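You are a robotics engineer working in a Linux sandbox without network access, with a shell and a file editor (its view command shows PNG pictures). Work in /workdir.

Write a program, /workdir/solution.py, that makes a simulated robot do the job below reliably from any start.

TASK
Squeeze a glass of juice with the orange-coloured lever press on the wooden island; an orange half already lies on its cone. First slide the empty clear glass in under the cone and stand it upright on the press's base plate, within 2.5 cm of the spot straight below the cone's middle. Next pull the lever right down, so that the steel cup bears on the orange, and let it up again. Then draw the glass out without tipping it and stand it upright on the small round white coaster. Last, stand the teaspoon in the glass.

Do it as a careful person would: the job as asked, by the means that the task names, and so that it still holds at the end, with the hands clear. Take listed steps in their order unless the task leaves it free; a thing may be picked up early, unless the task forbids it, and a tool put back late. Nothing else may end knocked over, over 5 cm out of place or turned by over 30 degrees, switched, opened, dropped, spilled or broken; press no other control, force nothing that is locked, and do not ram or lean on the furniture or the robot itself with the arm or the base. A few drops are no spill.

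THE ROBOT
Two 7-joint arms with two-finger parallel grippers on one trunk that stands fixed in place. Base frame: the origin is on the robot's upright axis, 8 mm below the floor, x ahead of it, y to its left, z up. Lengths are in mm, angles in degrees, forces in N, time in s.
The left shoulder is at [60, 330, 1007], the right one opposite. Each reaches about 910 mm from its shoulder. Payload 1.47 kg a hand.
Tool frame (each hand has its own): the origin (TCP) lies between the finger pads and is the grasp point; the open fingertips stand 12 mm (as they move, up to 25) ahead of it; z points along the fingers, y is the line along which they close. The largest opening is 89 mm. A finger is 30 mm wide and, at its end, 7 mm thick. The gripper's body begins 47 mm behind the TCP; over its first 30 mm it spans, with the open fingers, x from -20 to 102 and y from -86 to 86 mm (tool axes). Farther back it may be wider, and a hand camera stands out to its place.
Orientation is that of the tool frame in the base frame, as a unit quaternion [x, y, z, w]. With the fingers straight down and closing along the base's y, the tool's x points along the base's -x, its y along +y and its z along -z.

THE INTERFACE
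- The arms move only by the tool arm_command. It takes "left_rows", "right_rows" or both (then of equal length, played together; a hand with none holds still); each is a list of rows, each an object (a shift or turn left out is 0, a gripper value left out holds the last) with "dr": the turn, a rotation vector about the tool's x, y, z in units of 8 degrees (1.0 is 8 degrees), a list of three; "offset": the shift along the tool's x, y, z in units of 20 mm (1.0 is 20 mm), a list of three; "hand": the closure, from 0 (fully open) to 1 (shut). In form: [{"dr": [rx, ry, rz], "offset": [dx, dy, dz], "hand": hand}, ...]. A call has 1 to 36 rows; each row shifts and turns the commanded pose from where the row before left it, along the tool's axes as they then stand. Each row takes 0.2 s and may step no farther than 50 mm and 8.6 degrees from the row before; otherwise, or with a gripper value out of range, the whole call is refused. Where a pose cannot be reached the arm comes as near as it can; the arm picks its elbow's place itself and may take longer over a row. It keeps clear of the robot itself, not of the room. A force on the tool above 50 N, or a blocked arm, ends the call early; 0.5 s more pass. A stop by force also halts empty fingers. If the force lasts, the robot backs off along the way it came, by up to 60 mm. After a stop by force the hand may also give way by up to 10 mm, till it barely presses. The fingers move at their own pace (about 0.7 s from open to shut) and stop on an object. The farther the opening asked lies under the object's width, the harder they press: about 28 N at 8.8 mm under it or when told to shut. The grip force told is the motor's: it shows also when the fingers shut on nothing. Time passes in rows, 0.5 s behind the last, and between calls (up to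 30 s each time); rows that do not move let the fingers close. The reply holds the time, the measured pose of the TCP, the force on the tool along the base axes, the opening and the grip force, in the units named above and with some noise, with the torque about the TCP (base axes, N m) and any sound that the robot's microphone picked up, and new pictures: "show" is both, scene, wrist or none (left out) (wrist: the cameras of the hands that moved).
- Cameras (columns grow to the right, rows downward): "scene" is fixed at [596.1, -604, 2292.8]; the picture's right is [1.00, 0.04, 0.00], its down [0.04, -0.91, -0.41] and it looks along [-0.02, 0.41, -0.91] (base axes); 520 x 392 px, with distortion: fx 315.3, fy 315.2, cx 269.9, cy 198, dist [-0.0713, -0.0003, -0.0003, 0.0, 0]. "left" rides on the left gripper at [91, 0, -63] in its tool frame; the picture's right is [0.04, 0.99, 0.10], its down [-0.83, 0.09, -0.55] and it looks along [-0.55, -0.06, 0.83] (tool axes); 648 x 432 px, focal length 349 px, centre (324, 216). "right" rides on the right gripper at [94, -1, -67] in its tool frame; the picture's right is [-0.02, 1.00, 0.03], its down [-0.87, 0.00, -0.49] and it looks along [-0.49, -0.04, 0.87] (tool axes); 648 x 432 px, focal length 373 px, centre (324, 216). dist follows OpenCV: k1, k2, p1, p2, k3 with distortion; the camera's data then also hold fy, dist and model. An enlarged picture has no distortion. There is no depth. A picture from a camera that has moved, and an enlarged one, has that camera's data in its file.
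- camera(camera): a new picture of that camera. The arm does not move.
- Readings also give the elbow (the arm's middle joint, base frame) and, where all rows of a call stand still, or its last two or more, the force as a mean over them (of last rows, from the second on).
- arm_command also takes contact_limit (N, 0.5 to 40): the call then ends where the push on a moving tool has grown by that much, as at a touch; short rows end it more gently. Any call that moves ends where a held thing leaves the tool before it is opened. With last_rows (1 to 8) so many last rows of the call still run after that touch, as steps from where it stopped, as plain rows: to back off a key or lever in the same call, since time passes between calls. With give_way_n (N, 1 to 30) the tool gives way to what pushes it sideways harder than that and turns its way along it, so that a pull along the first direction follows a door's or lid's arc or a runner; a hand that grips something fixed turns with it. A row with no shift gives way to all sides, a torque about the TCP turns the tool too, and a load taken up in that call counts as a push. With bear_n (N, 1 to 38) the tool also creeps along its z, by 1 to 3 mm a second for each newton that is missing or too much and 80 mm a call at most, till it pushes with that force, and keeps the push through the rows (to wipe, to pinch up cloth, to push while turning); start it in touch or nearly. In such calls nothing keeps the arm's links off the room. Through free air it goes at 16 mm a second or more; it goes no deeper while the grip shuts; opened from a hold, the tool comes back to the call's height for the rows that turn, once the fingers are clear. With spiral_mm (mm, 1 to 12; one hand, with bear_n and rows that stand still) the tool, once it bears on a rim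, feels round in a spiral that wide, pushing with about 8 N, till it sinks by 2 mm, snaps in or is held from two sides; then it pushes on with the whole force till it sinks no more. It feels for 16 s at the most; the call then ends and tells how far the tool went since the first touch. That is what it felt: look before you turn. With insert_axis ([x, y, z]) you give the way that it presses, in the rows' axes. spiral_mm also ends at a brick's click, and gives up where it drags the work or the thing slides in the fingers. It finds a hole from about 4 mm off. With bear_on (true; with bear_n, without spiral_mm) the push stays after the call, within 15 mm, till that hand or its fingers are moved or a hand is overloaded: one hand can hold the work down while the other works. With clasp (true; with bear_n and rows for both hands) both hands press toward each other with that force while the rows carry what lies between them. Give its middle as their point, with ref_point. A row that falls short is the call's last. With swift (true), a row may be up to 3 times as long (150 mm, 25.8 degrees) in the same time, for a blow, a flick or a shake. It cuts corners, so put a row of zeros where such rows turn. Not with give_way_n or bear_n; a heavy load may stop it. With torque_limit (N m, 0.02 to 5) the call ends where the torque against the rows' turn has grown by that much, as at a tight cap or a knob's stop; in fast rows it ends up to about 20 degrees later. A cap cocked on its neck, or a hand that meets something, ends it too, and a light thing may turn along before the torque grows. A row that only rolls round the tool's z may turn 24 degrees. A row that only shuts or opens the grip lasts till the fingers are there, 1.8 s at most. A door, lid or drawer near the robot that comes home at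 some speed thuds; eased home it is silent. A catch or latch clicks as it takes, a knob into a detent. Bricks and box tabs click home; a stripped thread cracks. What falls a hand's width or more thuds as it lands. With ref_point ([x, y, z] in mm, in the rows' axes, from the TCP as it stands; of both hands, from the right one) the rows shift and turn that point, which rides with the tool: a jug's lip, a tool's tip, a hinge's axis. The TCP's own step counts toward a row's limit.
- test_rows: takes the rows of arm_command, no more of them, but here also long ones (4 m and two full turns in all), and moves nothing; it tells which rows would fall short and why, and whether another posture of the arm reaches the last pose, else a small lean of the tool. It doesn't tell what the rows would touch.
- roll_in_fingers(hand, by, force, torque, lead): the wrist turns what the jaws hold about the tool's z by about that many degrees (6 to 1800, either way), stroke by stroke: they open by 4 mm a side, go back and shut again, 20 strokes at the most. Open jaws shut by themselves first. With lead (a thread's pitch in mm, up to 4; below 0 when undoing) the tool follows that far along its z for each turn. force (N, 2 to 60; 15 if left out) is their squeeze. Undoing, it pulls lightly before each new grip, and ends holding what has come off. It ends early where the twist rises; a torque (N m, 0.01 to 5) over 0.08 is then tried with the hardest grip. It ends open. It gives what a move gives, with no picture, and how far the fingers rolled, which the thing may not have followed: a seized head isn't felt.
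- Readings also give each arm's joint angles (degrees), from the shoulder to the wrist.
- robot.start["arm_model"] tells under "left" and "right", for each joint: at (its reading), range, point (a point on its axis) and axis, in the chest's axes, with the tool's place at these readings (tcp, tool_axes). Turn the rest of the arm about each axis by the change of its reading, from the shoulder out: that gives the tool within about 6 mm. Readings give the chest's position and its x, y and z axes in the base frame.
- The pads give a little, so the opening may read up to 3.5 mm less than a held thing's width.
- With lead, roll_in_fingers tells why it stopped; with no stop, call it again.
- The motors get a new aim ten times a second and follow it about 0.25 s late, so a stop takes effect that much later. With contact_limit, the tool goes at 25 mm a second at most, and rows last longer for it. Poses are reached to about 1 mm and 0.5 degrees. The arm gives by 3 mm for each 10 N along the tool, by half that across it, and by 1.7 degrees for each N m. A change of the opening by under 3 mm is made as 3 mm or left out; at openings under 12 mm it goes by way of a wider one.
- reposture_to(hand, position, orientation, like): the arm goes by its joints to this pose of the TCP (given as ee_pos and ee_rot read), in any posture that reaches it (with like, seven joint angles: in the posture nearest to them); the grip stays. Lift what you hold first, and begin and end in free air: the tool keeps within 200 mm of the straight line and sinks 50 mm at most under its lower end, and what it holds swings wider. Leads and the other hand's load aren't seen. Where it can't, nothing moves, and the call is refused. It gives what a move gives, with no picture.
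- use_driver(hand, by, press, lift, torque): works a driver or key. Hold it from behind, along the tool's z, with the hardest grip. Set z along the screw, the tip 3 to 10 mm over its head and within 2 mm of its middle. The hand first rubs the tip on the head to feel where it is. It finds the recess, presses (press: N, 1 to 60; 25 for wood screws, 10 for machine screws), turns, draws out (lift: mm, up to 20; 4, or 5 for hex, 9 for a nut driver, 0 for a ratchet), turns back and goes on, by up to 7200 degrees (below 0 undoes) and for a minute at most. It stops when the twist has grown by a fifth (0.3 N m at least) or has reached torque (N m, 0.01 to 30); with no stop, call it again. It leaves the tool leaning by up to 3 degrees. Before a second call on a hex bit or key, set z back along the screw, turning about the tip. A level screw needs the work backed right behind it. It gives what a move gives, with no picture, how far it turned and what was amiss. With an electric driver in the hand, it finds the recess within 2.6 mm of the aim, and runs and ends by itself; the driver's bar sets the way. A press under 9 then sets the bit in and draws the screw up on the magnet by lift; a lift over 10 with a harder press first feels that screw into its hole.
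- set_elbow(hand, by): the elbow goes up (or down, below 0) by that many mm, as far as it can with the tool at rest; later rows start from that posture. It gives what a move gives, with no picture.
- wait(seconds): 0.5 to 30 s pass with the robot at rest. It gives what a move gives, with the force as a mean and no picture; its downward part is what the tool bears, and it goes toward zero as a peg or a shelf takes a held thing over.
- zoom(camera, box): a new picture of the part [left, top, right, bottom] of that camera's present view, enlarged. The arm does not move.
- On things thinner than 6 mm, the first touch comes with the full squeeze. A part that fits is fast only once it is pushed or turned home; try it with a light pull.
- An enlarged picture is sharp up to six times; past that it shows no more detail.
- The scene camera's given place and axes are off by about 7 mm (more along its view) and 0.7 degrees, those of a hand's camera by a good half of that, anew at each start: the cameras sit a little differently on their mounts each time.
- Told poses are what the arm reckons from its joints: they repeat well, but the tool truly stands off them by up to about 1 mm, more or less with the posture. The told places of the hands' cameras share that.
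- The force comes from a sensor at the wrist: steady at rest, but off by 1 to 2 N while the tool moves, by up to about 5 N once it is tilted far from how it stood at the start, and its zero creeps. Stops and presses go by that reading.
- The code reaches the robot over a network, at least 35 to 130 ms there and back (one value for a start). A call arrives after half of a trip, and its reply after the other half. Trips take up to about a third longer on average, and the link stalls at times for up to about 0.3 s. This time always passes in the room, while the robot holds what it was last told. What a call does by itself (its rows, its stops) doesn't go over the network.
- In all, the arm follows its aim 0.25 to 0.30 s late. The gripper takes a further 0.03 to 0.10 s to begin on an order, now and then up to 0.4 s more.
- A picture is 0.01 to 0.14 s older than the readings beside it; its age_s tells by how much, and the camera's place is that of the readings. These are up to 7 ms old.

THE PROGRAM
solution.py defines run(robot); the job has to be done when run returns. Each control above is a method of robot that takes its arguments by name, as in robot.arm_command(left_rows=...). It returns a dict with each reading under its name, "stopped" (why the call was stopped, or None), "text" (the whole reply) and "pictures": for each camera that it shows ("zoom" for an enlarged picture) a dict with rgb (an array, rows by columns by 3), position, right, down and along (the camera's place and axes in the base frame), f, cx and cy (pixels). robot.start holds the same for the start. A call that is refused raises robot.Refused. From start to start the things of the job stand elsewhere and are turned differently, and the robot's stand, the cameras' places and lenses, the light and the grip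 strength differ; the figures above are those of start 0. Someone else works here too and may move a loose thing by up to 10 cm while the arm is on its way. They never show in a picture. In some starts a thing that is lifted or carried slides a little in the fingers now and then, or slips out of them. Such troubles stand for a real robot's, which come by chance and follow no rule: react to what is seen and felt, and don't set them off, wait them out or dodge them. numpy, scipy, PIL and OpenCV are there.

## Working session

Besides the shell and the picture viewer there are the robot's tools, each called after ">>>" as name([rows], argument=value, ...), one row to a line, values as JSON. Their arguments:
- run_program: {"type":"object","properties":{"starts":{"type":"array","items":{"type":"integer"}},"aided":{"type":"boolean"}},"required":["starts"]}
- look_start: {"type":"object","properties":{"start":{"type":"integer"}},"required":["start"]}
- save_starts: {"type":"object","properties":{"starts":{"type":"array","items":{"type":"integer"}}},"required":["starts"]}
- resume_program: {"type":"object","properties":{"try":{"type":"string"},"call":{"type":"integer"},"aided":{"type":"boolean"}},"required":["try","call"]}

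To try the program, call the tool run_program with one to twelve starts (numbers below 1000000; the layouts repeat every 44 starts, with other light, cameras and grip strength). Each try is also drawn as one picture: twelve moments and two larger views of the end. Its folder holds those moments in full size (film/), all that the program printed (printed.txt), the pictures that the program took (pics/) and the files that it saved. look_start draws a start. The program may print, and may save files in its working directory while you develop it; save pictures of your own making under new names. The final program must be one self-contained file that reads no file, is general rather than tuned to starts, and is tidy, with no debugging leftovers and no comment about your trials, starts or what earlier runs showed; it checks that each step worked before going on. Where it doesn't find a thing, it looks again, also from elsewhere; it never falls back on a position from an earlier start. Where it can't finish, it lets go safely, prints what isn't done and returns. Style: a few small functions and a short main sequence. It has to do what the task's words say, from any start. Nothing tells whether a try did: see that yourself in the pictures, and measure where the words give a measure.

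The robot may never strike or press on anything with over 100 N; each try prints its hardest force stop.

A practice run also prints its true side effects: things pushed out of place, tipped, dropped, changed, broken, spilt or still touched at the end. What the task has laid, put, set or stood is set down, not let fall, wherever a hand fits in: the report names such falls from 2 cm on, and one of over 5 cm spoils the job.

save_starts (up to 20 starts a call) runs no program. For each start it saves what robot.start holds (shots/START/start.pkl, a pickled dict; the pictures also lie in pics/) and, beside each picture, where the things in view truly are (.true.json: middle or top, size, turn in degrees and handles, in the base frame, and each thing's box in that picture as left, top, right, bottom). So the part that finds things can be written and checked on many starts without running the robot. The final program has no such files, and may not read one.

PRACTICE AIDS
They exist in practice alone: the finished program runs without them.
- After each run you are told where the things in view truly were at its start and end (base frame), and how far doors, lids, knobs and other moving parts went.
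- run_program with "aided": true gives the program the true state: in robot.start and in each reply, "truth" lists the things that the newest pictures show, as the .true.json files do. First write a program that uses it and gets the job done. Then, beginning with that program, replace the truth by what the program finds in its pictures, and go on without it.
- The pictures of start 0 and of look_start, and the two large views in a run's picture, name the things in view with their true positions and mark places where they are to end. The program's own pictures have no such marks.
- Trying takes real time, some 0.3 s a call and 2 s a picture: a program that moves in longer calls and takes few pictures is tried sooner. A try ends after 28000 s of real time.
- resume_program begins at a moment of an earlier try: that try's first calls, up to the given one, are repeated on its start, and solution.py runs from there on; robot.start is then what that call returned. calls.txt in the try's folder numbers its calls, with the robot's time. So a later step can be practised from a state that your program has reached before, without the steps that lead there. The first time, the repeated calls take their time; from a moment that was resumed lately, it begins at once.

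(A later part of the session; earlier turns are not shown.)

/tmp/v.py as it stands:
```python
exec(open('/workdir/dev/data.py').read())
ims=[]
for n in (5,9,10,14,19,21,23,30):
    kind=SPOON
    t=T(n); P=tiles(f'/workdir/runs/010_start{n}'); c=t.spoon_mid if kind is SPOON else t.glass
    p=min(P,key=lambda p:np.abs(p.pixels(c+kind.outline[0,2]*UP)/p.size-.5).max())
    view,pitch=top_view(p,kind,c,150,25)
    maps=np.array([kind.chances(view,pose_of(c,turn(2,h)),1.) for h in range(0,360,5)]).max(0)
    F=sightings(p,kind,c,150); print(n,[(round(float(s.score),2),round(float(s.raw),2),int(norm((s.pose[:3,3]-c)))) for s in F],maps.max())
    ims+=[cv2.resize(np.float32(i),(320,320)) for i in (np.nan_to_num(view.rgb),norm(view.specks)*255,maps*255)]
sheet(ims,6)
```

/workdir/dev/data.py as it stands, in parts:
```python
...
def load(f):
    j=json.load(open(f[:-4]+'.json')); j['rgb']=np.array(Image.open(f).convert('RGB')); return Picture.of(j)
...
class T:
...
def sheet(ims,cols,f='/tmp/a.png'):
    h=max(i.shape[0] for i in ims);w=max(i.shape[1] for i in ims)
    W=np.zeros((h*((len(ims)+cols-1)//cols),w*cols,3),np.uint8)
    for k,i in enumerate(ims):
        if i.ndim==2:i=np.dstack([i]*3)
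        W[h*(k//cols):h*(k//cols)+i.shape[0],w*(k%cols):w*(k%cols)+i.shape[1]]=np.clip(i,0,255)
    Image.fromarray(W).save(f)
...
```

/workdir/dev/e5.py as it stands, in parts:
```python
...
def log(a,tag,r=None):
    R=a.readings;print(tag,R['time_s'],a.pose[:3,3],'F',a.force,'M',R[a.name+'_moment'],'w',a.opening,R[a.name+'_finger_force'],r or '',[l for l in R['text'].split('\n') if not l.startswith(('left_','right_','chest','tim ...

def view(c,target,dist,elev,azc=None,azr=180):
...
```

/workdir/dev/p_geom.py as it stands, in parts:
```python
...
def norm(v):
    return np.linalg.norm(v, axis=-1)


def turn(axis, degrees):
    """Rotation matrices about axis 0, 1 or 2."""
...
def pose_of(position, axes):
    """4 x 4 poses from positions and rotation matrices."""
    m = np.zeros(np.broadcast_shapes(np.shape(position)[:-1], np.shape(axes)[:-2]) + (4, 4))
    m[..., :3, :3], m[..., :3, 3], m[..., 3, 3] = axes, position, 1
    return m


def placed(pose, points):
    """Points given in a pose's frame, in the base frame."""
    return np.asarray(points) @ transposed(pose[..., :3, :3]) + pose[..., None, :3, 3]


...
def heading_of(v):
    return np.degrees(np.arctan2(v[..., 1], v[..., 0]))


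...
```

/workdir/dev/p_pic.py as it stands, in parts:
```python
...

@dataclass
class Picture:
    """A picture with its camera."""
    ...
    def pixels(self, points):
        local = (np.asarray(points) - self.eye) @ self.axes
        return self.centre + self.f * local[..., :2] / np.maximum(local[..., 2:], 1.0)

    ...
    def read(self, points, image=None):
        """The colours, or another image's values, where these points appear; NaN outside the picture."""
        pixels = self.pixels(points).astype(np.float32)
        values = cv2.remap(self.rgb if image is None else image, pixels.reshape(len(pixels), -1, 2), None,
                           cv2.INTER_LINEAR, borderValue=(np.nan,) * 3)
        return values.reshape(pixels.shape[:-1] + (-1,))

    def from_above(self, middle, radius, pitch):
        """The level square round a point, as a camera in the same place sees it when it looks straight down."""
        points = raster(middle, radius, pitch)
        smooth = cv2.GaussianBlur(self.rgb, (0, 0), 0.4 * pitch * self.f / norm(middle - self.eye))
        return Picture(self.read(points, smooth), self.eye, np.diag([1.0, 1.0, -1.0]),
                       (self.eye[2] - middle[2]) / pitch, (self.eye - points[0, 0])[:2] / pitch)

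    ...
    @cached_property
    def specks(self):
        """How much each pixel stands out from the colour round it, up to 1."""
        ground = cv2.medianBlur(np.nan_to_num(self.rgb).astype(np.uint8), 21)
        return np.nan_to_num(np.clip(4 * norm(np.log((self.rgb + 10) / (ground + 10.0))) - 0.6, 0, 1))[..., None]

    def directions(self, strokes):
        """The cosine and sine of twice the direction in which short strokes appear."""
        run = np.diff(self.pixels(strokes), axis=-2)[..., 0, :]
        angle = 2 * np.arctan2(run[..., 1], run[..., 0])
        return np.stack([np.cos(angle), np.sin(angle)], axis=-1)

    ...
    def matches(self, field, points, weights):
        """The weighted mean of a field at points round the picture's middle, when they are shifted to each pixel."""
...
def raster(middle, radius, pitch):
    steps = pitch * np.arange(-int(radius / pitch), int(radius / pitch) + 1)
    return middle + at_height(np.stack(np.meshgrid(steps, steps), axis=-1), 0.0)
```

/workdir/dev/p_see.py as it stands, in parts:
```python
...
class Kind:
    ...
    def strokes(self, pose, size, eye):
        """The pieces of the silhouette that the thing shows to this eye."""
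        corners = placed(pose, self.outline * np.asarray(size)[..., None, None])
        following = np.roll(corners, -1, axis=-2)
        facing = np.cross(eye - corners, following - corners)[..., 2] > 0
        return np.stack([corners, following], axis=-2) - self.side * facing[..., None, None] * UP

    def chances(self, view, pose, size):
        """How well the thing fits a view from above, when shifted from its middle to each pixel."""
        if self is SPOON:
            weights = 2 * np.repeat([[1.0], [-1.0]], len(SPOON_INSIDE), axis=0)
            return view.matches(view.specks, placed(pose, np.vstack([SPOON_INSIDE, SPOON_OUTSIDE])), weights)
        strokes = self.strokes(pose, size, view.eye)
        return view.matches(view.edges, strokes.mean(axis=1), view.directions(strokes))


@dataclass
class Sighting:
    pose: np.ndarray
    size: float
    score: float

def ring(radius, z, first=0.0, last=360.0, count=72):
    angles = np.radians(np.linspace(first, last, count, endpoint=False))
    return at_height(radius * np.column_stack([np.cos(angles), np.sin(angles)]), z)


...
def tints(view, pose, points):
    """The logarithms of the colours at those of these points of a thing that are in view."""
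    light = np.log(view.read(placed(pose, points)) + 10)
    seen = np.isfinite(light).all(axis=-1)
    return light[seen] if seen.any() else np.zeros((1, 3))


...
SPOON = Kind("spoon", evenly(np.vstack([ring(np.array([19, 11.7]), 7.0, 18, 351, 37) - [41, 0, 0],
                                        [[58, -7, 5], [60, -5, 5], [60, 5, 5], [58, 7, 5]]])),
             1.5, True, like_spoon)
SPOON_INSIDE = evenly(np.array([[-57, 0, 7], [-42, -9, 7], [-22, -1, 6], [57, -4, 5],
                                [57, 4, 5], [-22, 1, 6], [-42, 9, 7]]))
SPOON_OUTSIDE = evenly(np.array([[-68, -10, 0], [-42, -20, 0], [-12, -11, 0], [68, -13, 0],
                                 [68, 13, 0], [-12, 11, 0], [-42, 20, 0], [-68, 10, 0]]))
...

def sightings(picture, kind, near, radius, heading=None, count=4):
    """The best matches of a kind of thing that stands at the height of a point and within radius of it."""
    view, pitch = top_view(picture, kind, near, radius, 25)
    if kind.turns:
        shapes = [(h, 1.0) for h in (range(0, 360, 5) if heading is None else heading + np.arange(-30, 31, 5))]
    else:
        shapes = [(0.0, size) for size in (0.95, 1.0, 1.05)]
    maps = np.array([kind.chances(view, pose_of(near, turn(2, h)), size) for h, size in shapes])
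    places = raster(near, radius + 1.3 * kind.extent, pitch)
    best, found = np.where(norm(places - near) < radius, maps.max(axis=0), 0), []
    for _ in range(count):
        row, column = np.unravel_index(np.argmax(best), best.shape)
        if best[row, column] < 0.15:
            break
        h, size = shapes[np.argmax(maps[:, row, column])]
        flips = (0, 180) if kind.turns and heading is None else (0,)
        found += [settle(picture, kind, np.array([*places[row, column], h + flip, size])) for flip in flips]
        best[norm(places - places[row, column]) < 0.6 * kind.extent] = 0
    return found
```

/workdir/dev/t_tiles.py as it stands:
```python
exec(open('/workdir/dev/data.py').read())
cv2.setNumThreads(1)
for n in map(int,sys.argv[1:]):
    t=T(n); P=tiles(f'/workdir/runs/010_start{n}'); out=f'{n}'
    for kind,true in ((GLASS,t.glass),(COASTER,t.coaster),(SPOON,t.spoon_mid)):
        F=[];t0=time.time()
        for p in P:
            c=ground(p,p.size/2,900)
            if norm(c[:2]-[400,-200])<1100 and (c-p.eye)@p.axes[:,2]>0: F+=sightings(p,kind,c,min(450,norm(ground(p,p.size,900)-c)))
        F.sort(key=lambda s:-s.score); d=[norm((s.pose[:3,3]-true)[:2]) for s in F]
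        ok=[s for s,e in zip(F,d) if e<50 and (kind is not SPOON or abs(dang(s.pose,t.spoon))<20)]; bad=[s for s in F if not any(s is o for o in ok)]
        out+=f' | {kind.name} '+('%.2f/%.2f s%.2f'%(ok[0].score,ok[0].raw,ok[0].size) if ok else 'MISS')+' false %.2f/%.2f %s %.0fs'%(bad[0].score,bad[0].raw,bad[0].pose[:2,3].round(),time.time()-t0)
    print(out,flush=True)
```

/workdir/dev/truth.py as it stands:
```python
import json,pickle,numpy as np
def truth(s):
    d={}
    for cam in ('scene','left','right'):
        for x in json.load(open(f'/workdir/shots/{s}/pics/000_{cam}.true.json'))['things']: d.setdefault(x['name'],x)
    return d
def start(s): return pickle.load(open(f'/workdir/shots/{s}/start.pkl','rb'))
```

View /tmp/a.png

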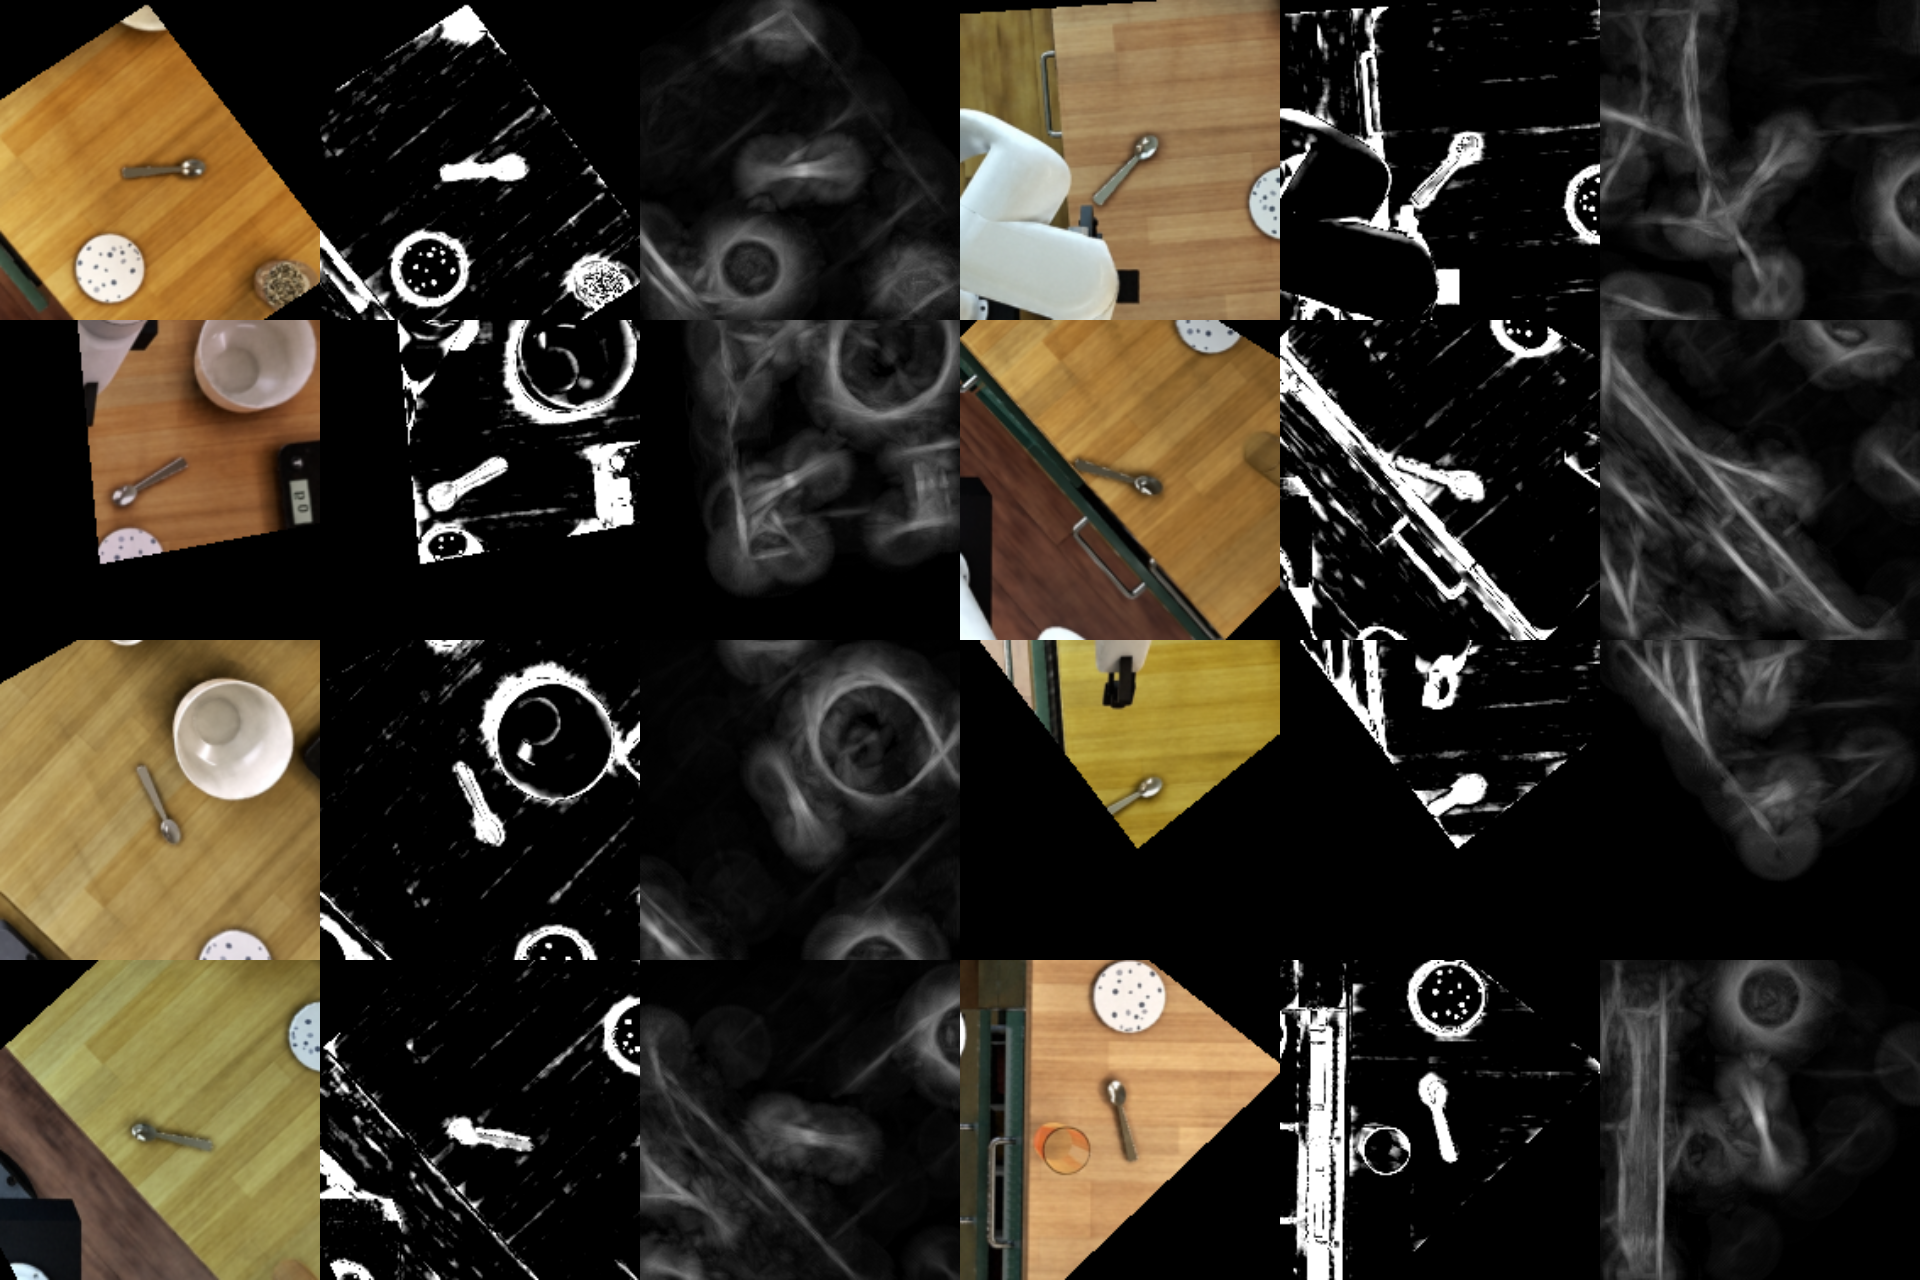

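```bash
cd /workdir && python3 - <<'E'
s=open('dev/p_pic.py').read()
a=s.index('    def specks'); b=s.index('    def directions')
s=s[:a]+'''    def greyness(self):
        """How much greyer each pixel is than those round it, up to 1."""
        warmth = np.log((self.rgb[..., 0] + 10) / (self.rgb[..., 2] + 10))
        ground = cv2.medianBlur(np.clip(100 * np.nan_to_num(warmth), 0, 255).astype(np.uint8), 21) / 100
        return np.nan_to_num(np.clip(5 * (ground - warmth) / (ground + 0.3) - 0.6, 0, 1))[..., None]

'''+s[b:]
open('dev/p_pic.py','w').write(s)
s=open('dev/p_see.py').read()
a=s.index('        if self is SPOON'); b=s.index('@dataclass\nclass Sighting')
s=s[:a]+'''        strokes = self.strokes(pose, size, view.eye)
        fit = view.matches(view.edges, strokes.mean(axis=1), view.directions(strokes))
        if self is SPOON:
            weights = np.repeat([[1.0], [-1.0]], len(SPOON_INSIDE), axis=0)
            fit += view.matches(view.greyness, placed(pose, np.vstack([SPOON_INSIDE, SPOON_OUTSIDE])), weights)
        return fit


'''+s[b:]
s=s.replace('count=4):','count=6):')
open('dev/p_see.py','w').write(s)
E
sed -i 's/specks/greyness/' /tmp/v.py; python3 /tmp/v.py | cut -c1-150; sed -i 's/<1100/<1500/;s/min(450/min(650/' dev/t_tiles.py; export OMP_NUM_THREADS=1; timeout 500 python3 dev/t_tiles.py 1 4 5 9 10 14 & timeout 500 python3 dev/t_tiles.py 15 19 21 23 27 30; wait
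```

```text
5 [(0.8, 0.62, 15), (0.26, 0.3, 14), (0.19, 0.29, 34), (0.11, 0.15, 27), (0.11, 0.21, 33), (0.09, 0.15, 32), (0.08, 0.16, 66), (0.04, 0.11, 58), (0.03
9 [(0.71, 0.6, 16), (0.26, 0.3, 16), (0.18, 0.28, 48), (0.12, 0.17, 41), (0.1, 0.32, 139), (0.0, 0.37, 142), (0.14, 0.27, 121), (0.15, 0.19, 122), (0.
10 [(0.6, 0.5, 14), (0.27, 0.31, 12), (0.14, 0.27, 27), (0.09, 0.21, 15), (0.03, 0.2, 45), (0.14, 0.18, 39), (0.0, 0.21, 54), (0.0, 0.12, 62), (0.0, 0
14 [(0.62, 0.51, 4), (0.26, 0.3, 4), (0.07, 0.37, 60), (0.04, 0.33, 60), (0.11, 0.34, 85), (0.0, 0.28, 92), (0.12, 0.26, 59), (0.04, 0.14, 58), (0.08,
19 [(0.8, 0.64, 8), (0.23, 0.29, 6), (0.13, 0.27, 27), (0.1, 0.2, 21), (0.09, 0.17, 34), (0.12, 0.18, 27), (0.05, 0.24, 75), (0.03, 0.13, 73), (0.02, 
21 [(0.69, 0.49, 9), (0.08, 0.27, 7), (0.07, 0.17, 40), (0.04, 0.12, 38), (0.0, 0.2, 156), (0.0, 0.16, 159), (0.08, 0.25, 88), (0.01, 0.14, 93), (0.02
23 [(0.55, 0.52, 31), (0.22, 0.26, 35), (0.13, 0.25, 60), (0.11, 0.2, 54), (0.09, 0.21, 22), (0.1, 0.15, 22), (0.09, 0.17, 87), (0.0, 0.09, 104), (0.0
30 [(0.11, 0.26, 144), (0.15, 0.32, 141), (0.13, 0.23, 148), (0.19, 0.24, 147), (0.56, 0.46, 5), (0.26, 0.27, 6), (0.0, 0.23, 148), (0.0, 0.23, 146), 
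1 | glass 0.64/0.64 s1.02 false 0.07/0.24 [1236. -110.] 2s | coaster 0.83/0.83 s1.04 false 0.22/0.27 [107. 252.] 2s | spoon 0.61/0.59 s1.02 false 0.35/0.38 [ 478. -202.] 14s
15 | glass MISS false 0.04/0.35 [1102. -982.] 3s | coaster 0.82/0.82 s1.00 false 0.25/0.25 [ 84. 750.] 2s | spoon 0.47/0.48 s1.02 false 0.34/0.34 [1374. -723.] 17s
19 | glass 0.73/0.73 s0.95 false 0.05/0.28 [-124. -255.] 2s | coaster 0.78/0.78 s1.05 false 0.26/0.26 [67. 19.] 2s | spoon 0.80/0.64 s1.00 false 0.47/0.40 [1383. -475.] 14s
4 | glass 0.67/0.67 s0.94 false 0.09/0.28 [1131.  449.] 3s | coaster 0.80/0.80 s0.96 false 0.22/0.36 [ 55. 295.] 2s | spoon 0.40/0.45 s0.96 false 0.25/0.33 [ 253. -416.] 17s
21 | glass 0.71/0.71 s0.98 false 0.26/0.39 [ 620. -115.] 2s | coaster 0.84/0.84 s0.99 false 0.30/0.51 [ 90. 321.] 2s | spoon 0.69/0.49 s0.97 false 0.19/0.28 [1057.  153.] 14s
5 | glass 0.53/0.53 s1.01 false 0.09/0.26 [909. -87.] 3s | coaster 0.85/0.85 s0.98 false 0.27/0.27 [ 59. 438.] 2s | spoon 0.79/0.62 s0.99 false 0.34/0.35 [744. 822.] 19s
23 | glass 0.68/0.68 s0.96 false 0.09/0.23 [1220. -845.] 2s | coaster 0.75/0.75 s1.00 false 0.31/0.41 [  49. -418.] 2s | spoon 0.55/0.52 s0.98 false 0.47/0.40 [1483. -271.] 14s
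27 | glass 0.61/0.61 s1.00 false 0.07/0.43 [864. 118.] 2s | coaster 0.58/0.58 s1.03 false 0.21/0.21 [-11. 623.] 1s | spoon 0.40/0.37 s0.96 false 0.33/0.28 [961. 619.] 11s
9 | glass 0.67/0.67 s1.05 false 0.10/0.39 [588. 363.] 3s | coaster 0.82/0.82 s1.03 false 0.24/0.24 [ -35. -279.] 2s | spoon 0.71/0.59 s1.05 false 0.38/0.36 [1102.  262.] 19s
10 | glass 0.65/0.65 s0.98 false 0.05/0.49 [756. 714.] 3s | coaster 0.44/0.44 s0.99 false 0.21/0.24 [  58. -369.] 2s | spoon 0.61/0.50 s1.01 false 0.33/0.29 [1750. -285.] 15s
30 | glass 0.65/0.65 s1.01 false 0.08/0.20 [ 480. -147.] 3s | coaster 0.80/0.80 s1.03 false 0.25/0.25 [113. 783.] 2s | spoon MISS false 0.30/0.40 [1577. -629.] 16s
14 | glass 0.63/0.63 s1.06 false 0.07/0.40 [ 535. -773.] 2s | coaster 0.40/0.40 s0.98 false 0.41/0.46 [  11. -440.] 2s | spoon 0.62/0.50 s1.07 false 0.36/0.35 [ 1311. -1093.] 14s
```

```bash
cd /workdir && cat >> dev/p_see.py <<'E'


def bare_wood(view, press):
    """Where a view from above shows the colour that the table has round the press."""
    wood = np.median(tints(view, press, np.vstack([ring(r, 0.0) for r in (170, 190, 210)])), axis=0)
    tint = np.log(view.rgb + 10) - wood
    light = tint.mean(axis=-1)
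    return (norm(tint - light[..., None]) < 0.07 + 0.14 * (wood[0] - wood[2])) & (light > -0.7)


def table_edge(view, places, wood, press):
    """A pose on the table's near edge, x pointing inward: the longest line before the press with wood behind it."""
    strong = (norm(view.edges) > 0.3) & (norm(places - press[:3, 3]) < 1000)
    points, edges, wood, lines = places[strong][:, None], view.edges[strong], wood.astype(np.float32), []
    for heading in np.arange(-75, 75, 0.5):
        inward = turn(2, heading)[:, 0]
        behind = ndimage.map_coordinates(wood, view.pixels(points[:, 0] + 20 * inward).T[::-1], order=0)
        depths = np.arange(-300, max(press[:3, 3] @ inward - 70, 0), 8)
        votes, _ = np.histogram(points[:, 0] @ inward, depths, weights=-behind * (edges @ turn(2, 2 * heading)[:2, 0]))
        votes[depths[1:] < 100] = 0
        lines.append((votes.max(), heading, depths[np.argmax(votes)] + 4))
    _, heading, depth = max(lines)
    return pose_of(depth * turn(2, heading)[:, 0], turn(2, heading))
E
cat > /tmp/v.py <<'E'
exec(open('/workdir/dev/data.py').read())
ims=[]
for n in range(32):
    t=T(n); p=load(f'/workdir/shots/{n}/pics/000_scene.png'); mid=np.array([300,0,900.])
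    view=p.from_above(mid,1200,5.); places=raster(mid,1200,5.); wood=bare_wood(view,t.press); e=table_edge(view,places,wood,t.press)
    depth=(places-e[:3,3])@e[:3,0]
    print(n,heading_of(e[:3,0]).round(1),norm(e[:3,3]).round(),[int((q-e[:3,3])@e[:3,0]) for q in (t.press[:3,3],t.glass,t.coaster,t.spoon_mid)],end='; ')
    cl=ndimage.binary_opening(~wood&(depth>25),np.ones((3,3)))
    im=np.nan_to_num(view.rgb); im[cl&~ndimage.binary_erosion(cl)]=[0,255,255]; im[np.abs(depth)<3]=[255,0,255]
    ims.append(im[20:420,160:400][::-1])
sheet(ims,8)
E
python3 /tmp/v.py
```

```text
0 -0.5 416.0 [201, 250, 316, 186]; 1 -3.0 440.0 [125, 83, 186, 35]; 2 4.0 424.0 [269, 51, 340, 240]; 3 0.0 408.0 [200, 164, 98, 308]; 4 4.0 304.0 [206, 54, 222, 234]; 5 -40.0 512.0 [145, 69, 94, 243]; 6 -5.0 480.0 [228, 66, 211, 197]; 7 -1.5 504.0 [201, 180, 311, 112]; 8 -7.0 264.0 [207, 239, 105, 193]; 9 -5.0 312.0 [196, 368, 304, 81]; 10 -7.0 296.0 [283, 102, 229, 272]; 11 3.0 536.0 [193, 75, 285, 82]; 12 -43.5 488.0 [228, 122, 369, 126]; 13 -5.0 312.0 [244, 111, 195, 248]; 14 -41.5 552.0 [188, 219, 287, 41]; 15 -51.5 600.0 [224, 231, 183, 162]; 16 -4.5 488.0 [168, 39, 95, 191]; 17 2.5 464.0 [206, 79, 162, 139]; 18 -4.5 552.0 [139, 193, 76, 250]; 19 -46.0 568.0 [204, 105, 162, 253]; 20 0.0 528.0 [135, 105, 233, 82]; 21 -4.0 320.0 [143, 40, 103, 66]; 22 -4.5 440.0 [231, 80, 264, 53]; 23 -55.0 528.0 [94, 106, 414, 171]; 24 -5.5 320.0 [185, 36, 237, 242]; 25 -4.5 312.0 [250, 96, 294, 97]; 26 2.0 544.0 [206, 54, 265, 149]; 27 2.5 544.0 [230, 177, 331, 306]; 28 2.0 352.0 [310, 251, 378, 93]; 29 4.0 536.0 [196, 81, 155, 281]; 30 0.5 528.0 [193, 32, 136, 131]; 31 6.5 352.0 [151, 38, 294, 82]; 
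```

View /tmp/a.png

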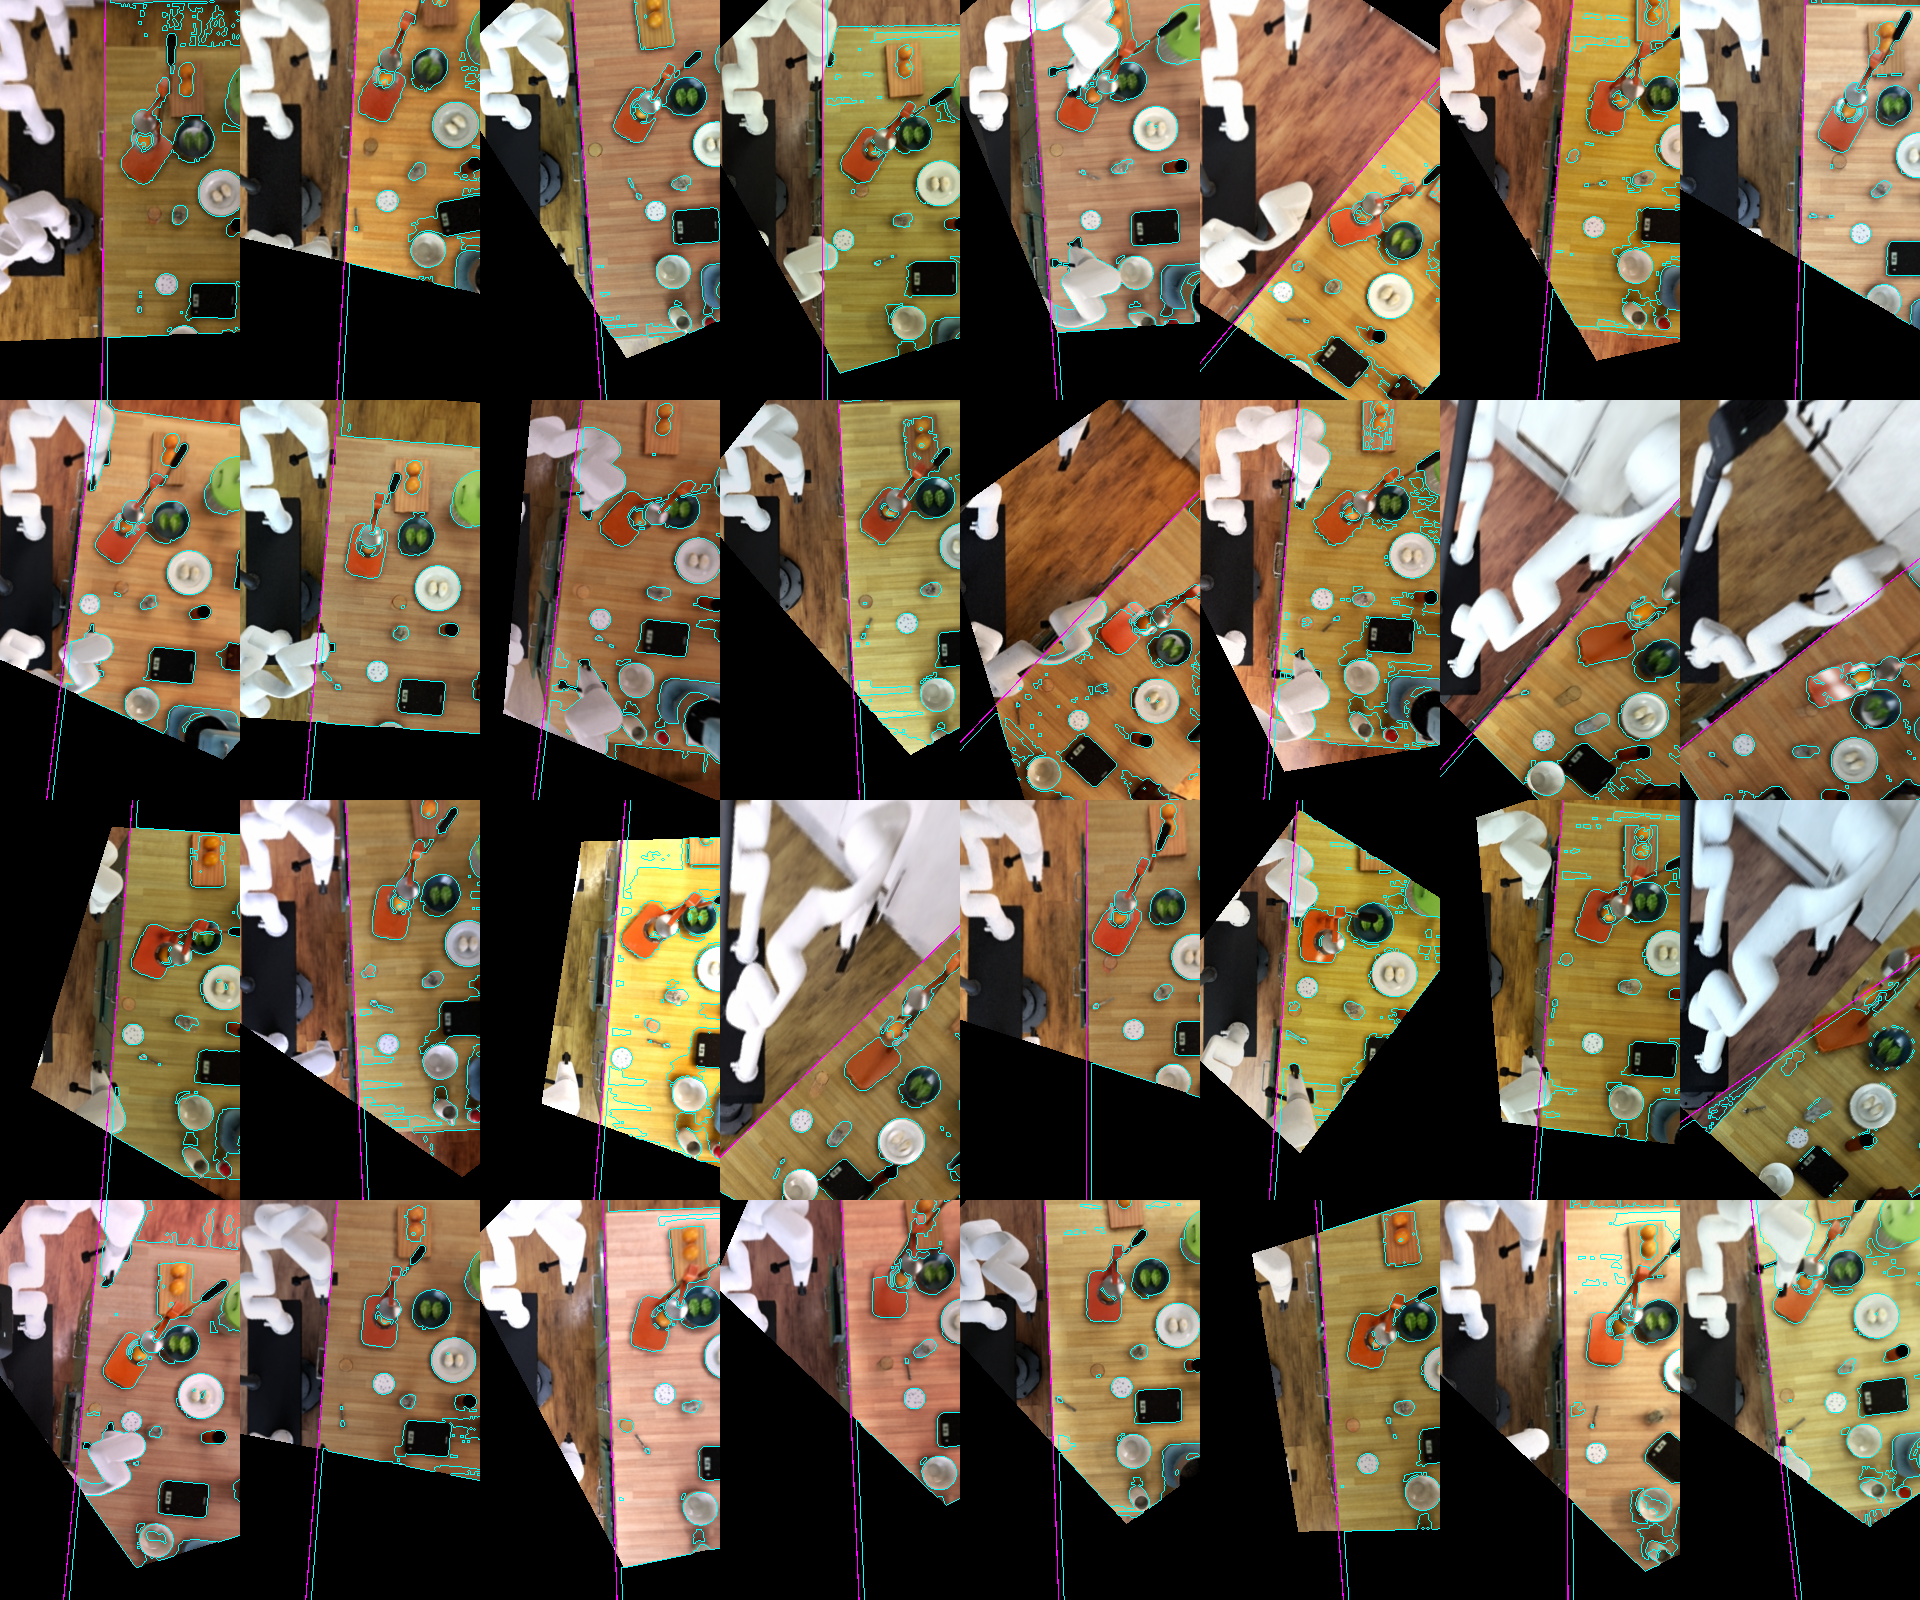

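```bash
cd /workdir && python3 - <<'E'
s=open('dev/p_see.py').read()
a=s.index('def bare_wood'); b=s.index('def table_edge')
s=s[:a]+'''def bare_wood(view, press):
    """Where a view from above is smooth and about the colour that the table has round the press."""
    samples = tints(view, press, np.vstack([ring(r, 0.0, 200, 400, 40) for r in (160, 200, 240, 280)]))
    wood = samples[np.argmax((norm(samples[:, None] - samples) < 0.15).sum(axis=1))]
    tint = cv2.GaussianBlur(np.log(view.rgb + 10) - wood, (0, 0), 0.7)
    light, contrast = tint.mean(axis=-1), cv2.morphologyEx(tint, cv2.MORPH_GRADIENT, np.ones((4, 4)))
    coloured = (norm(tint - light[..., None]) < 0.15 + 0.25 * (wood[0] - wood[2])) & (light > -0.9)
    return coloured & (contrast < 0.13 + 2 * np.nanmedian(contrast[coloured], axis=0)).all(axis=-1)


'''+s[b:]
s=s.replace('+ 20 * inward','+ 25 * inward')
open('dev/p_see.py','w').write(s)
E
sed -i 's/    cl=.*/    cl=ndimage.binary_opening(ndimage.binary_fill_holes(ndimage.binary_closing(~wood\&(depth>20),np.ones((3,3)))),iterations=2)/' /tmp/v.py; python3 /tmp/v.py
```

```text
0 -0.5 416.0 [201, 250, 316, 186]; 1 -3.0 440.0 [125, 83, 186, 35]; 2 4.0 424.0 [269, 51, 340, 240]; 3 0.0 408.0 [200, 164, 98, 308]; 4 4.0 304.0 [206, 54, 222, 234]; 5 -40.0 512.0 [145, 69, 94, 243]; 6 -5.0 480.0 [228, 66, 211, 197]; 7 -1.5 504.0 [201, 180, 311, 112]; 8 -7.0 264.0 [207, 239, 105, 193]; 9 -5.0 312.0 [196, 368, 304, 81]; 10 -6.0 296.0 [289, 102, 226, 267]; 11 3.0 536.0 [193, 75, 285, 82]; 12 -43.5 488.0 [228, 122, 369, 126]; 13 -4.5 312.0 [247, 109, 195, 247]; 14 -41.5 552.0 [188, 219, 287, 41]; 15 -51.5 600.0 [224, 231, 183, 162]; 16 -4.5 488.0 [168, 39, 95, 191]; 17 2.5 464.0 [206, 79, 162, 139]; 18 -4.5 552.0 [139, 193, 76, 250]; 19 -46.0 568.0 [204, 105, 162, 253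]; 20 0.0 528.0 [135, 105, 233, 82]; 21 -4.5 320.0 [141, 41, 103, 69]; 22 -4.5 440.0 [231, 80, 264, 53]; 23 -42.5 552.0 [133, 82, 348, 91]; 24 -5.5 320.0 [185, 36, 237, 242]; 25 -4.5 312.0 [250, 96, 294, 97]; 26 2.0 544.0 [206, 54, 265, 149]; 27 2.5 544.0 [230, 177, 331, 306]; 28 2.0 352.0 [310, 251, 378, 93]; 29 4.0 536.0 [196, 81, 155, 281]; 30 0.5 528.0 [193, 32, 136, 131]; 31 6.5 352.0 [151, 38, 294, 82]; 
```

View /tmp/a.png

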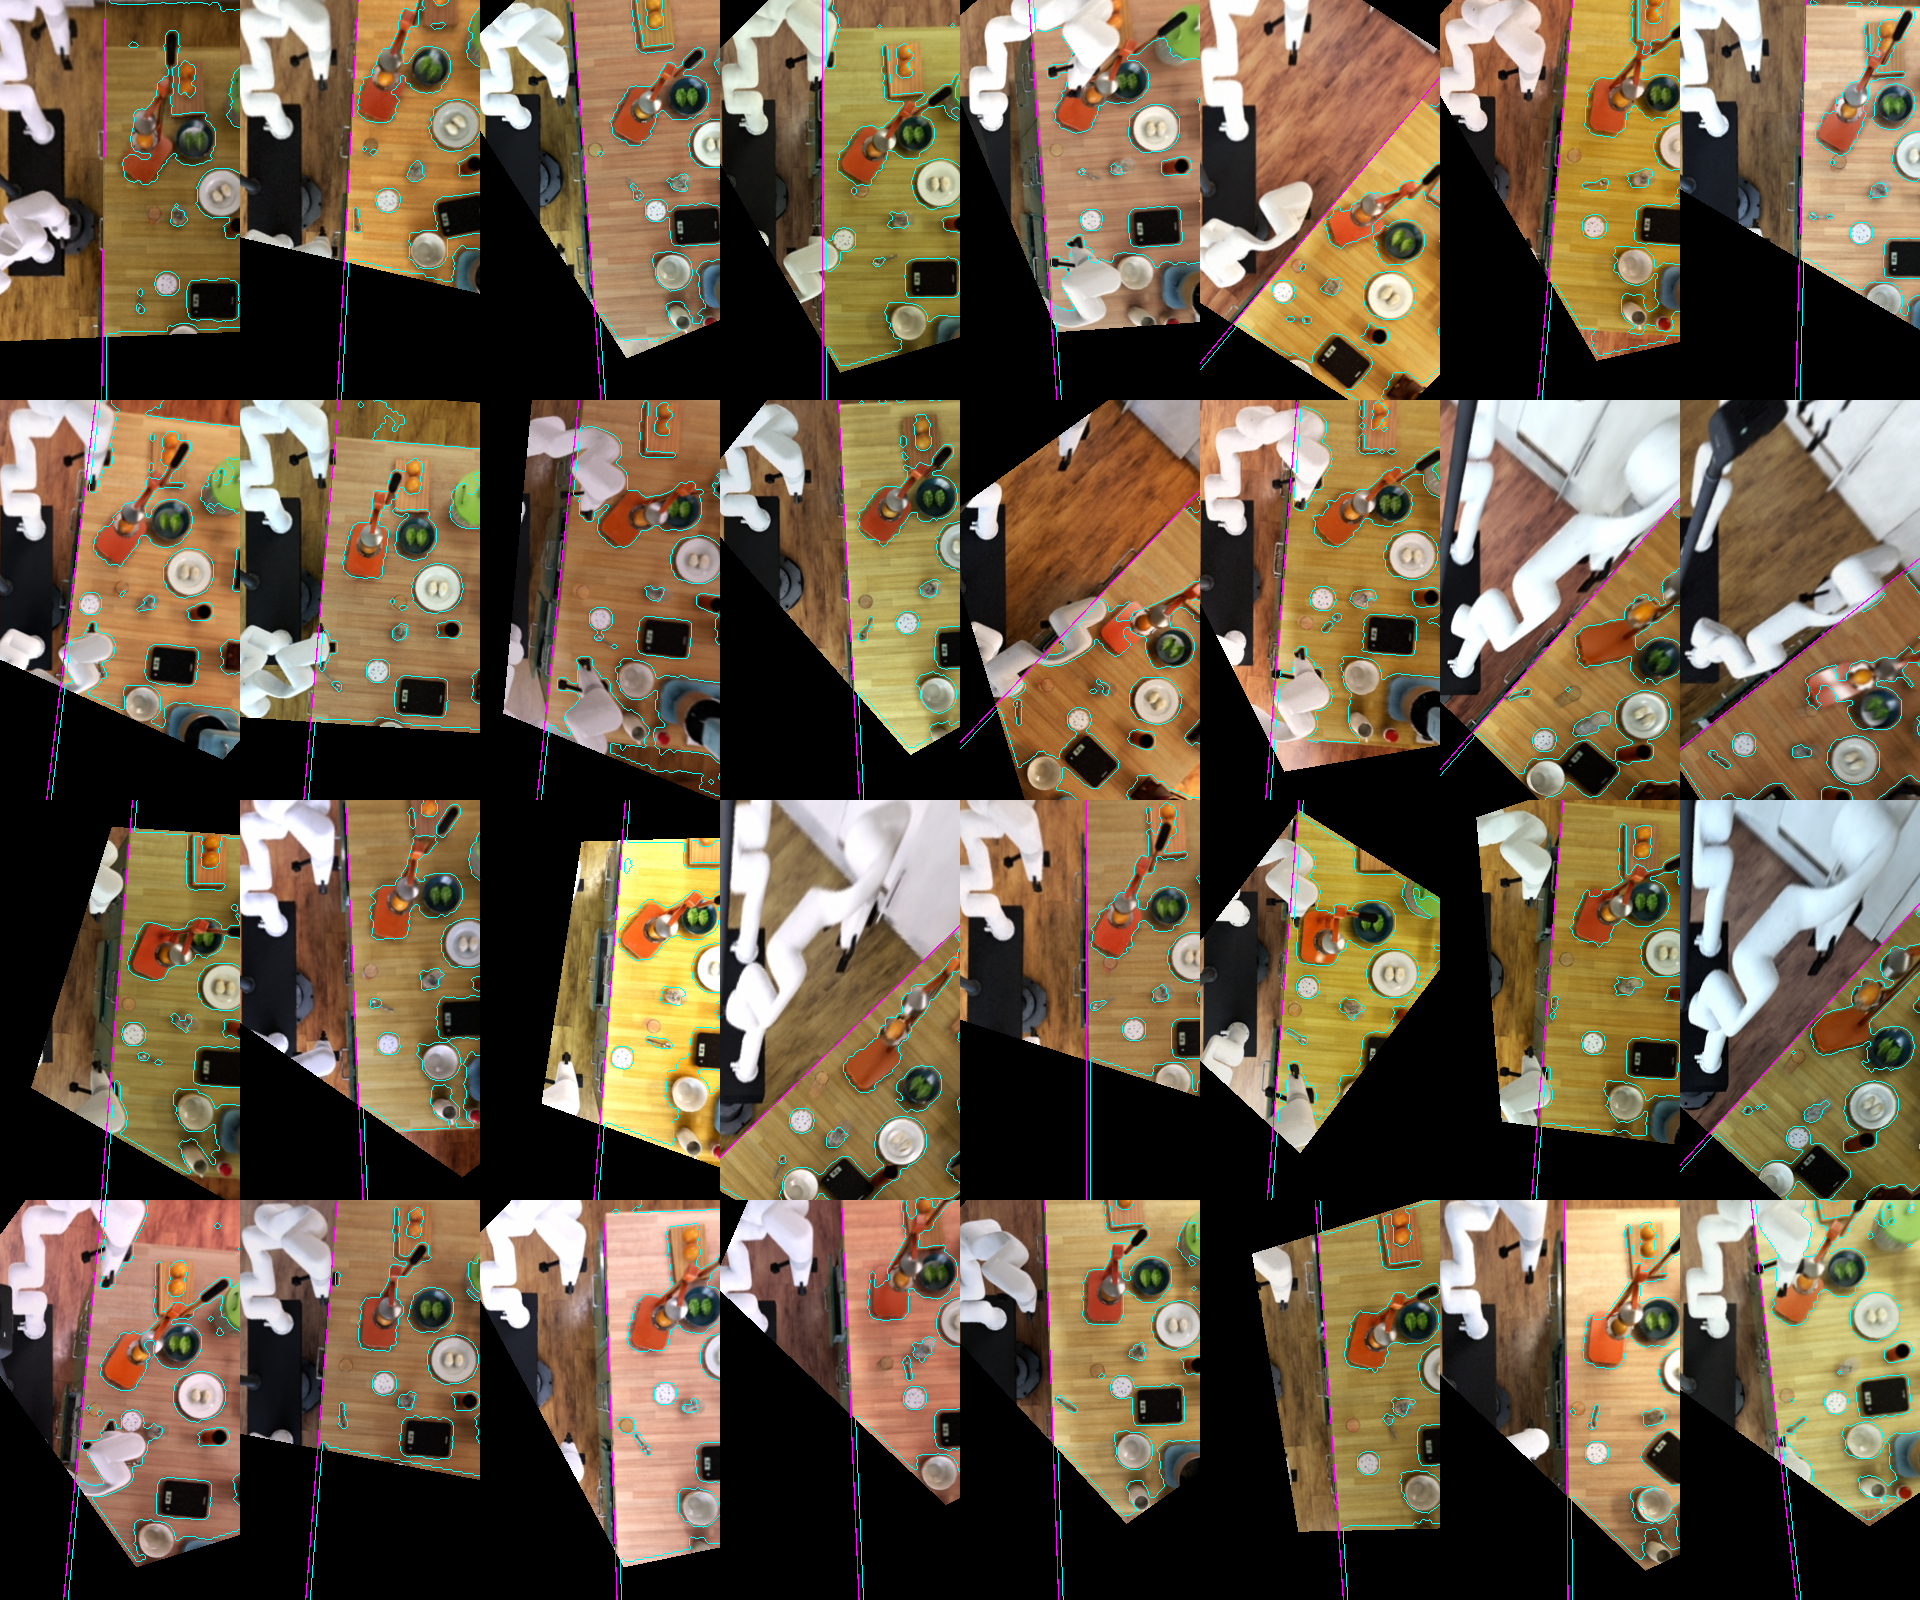

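```bash
cd /workdir && python3 - <<'E'
s=open('dev/p_see.py').read()
a=s.index('def bare_wood'); b=s.index('def table_edge')
s=s[:a]+'''def bare_wood(view, press):
    """Where a view from above is smooth and of the colour that the table has round the press."""
    samples = tints(view, press, np.vstack([ring(r, 0.0, 200, 400, 40) for r in (160, 200, 240, 280)]))
    wood = samples[np.argmax((norm(samples[:, None] - samples) < 0.15).sum(axis=1))]
    tint = cv2.GaussianBlur(np.log(view.rgb + 10) - wood, (0, 0), 0.7)
    light, contrast = tint.mean(axis=-1), cv2.morphologyEx(tint, cv2.MORPH_GRADIENT, np.ones((4, 4)))
    hue, leeway = tint - light[..., None], 0.15 + 0.25 * (wood[0] - wood[2])
    bare = (norm(hue) < leeway) & (light > -0.9)
    bare &= (contrast < 0.13 + 2 * np.nanmedian(contrast[bare], axis=0)).all(axis=-1)
    nearby = cv2.GaussianBlur(np.dstack([np.nan_to_num(hue), bare]) * bare[..., None], (0, 0), 14)
    return bare & (norm(hue - nearby[..., :3] / (nearby[..., 3:] + 1e-6)) < 0.33 * leeway)


'''+s[b:]
open('dev/p_see.py','w').write(s)
E
python3 /tmp/v.py >/dev/null
```

```text
(no output)
```

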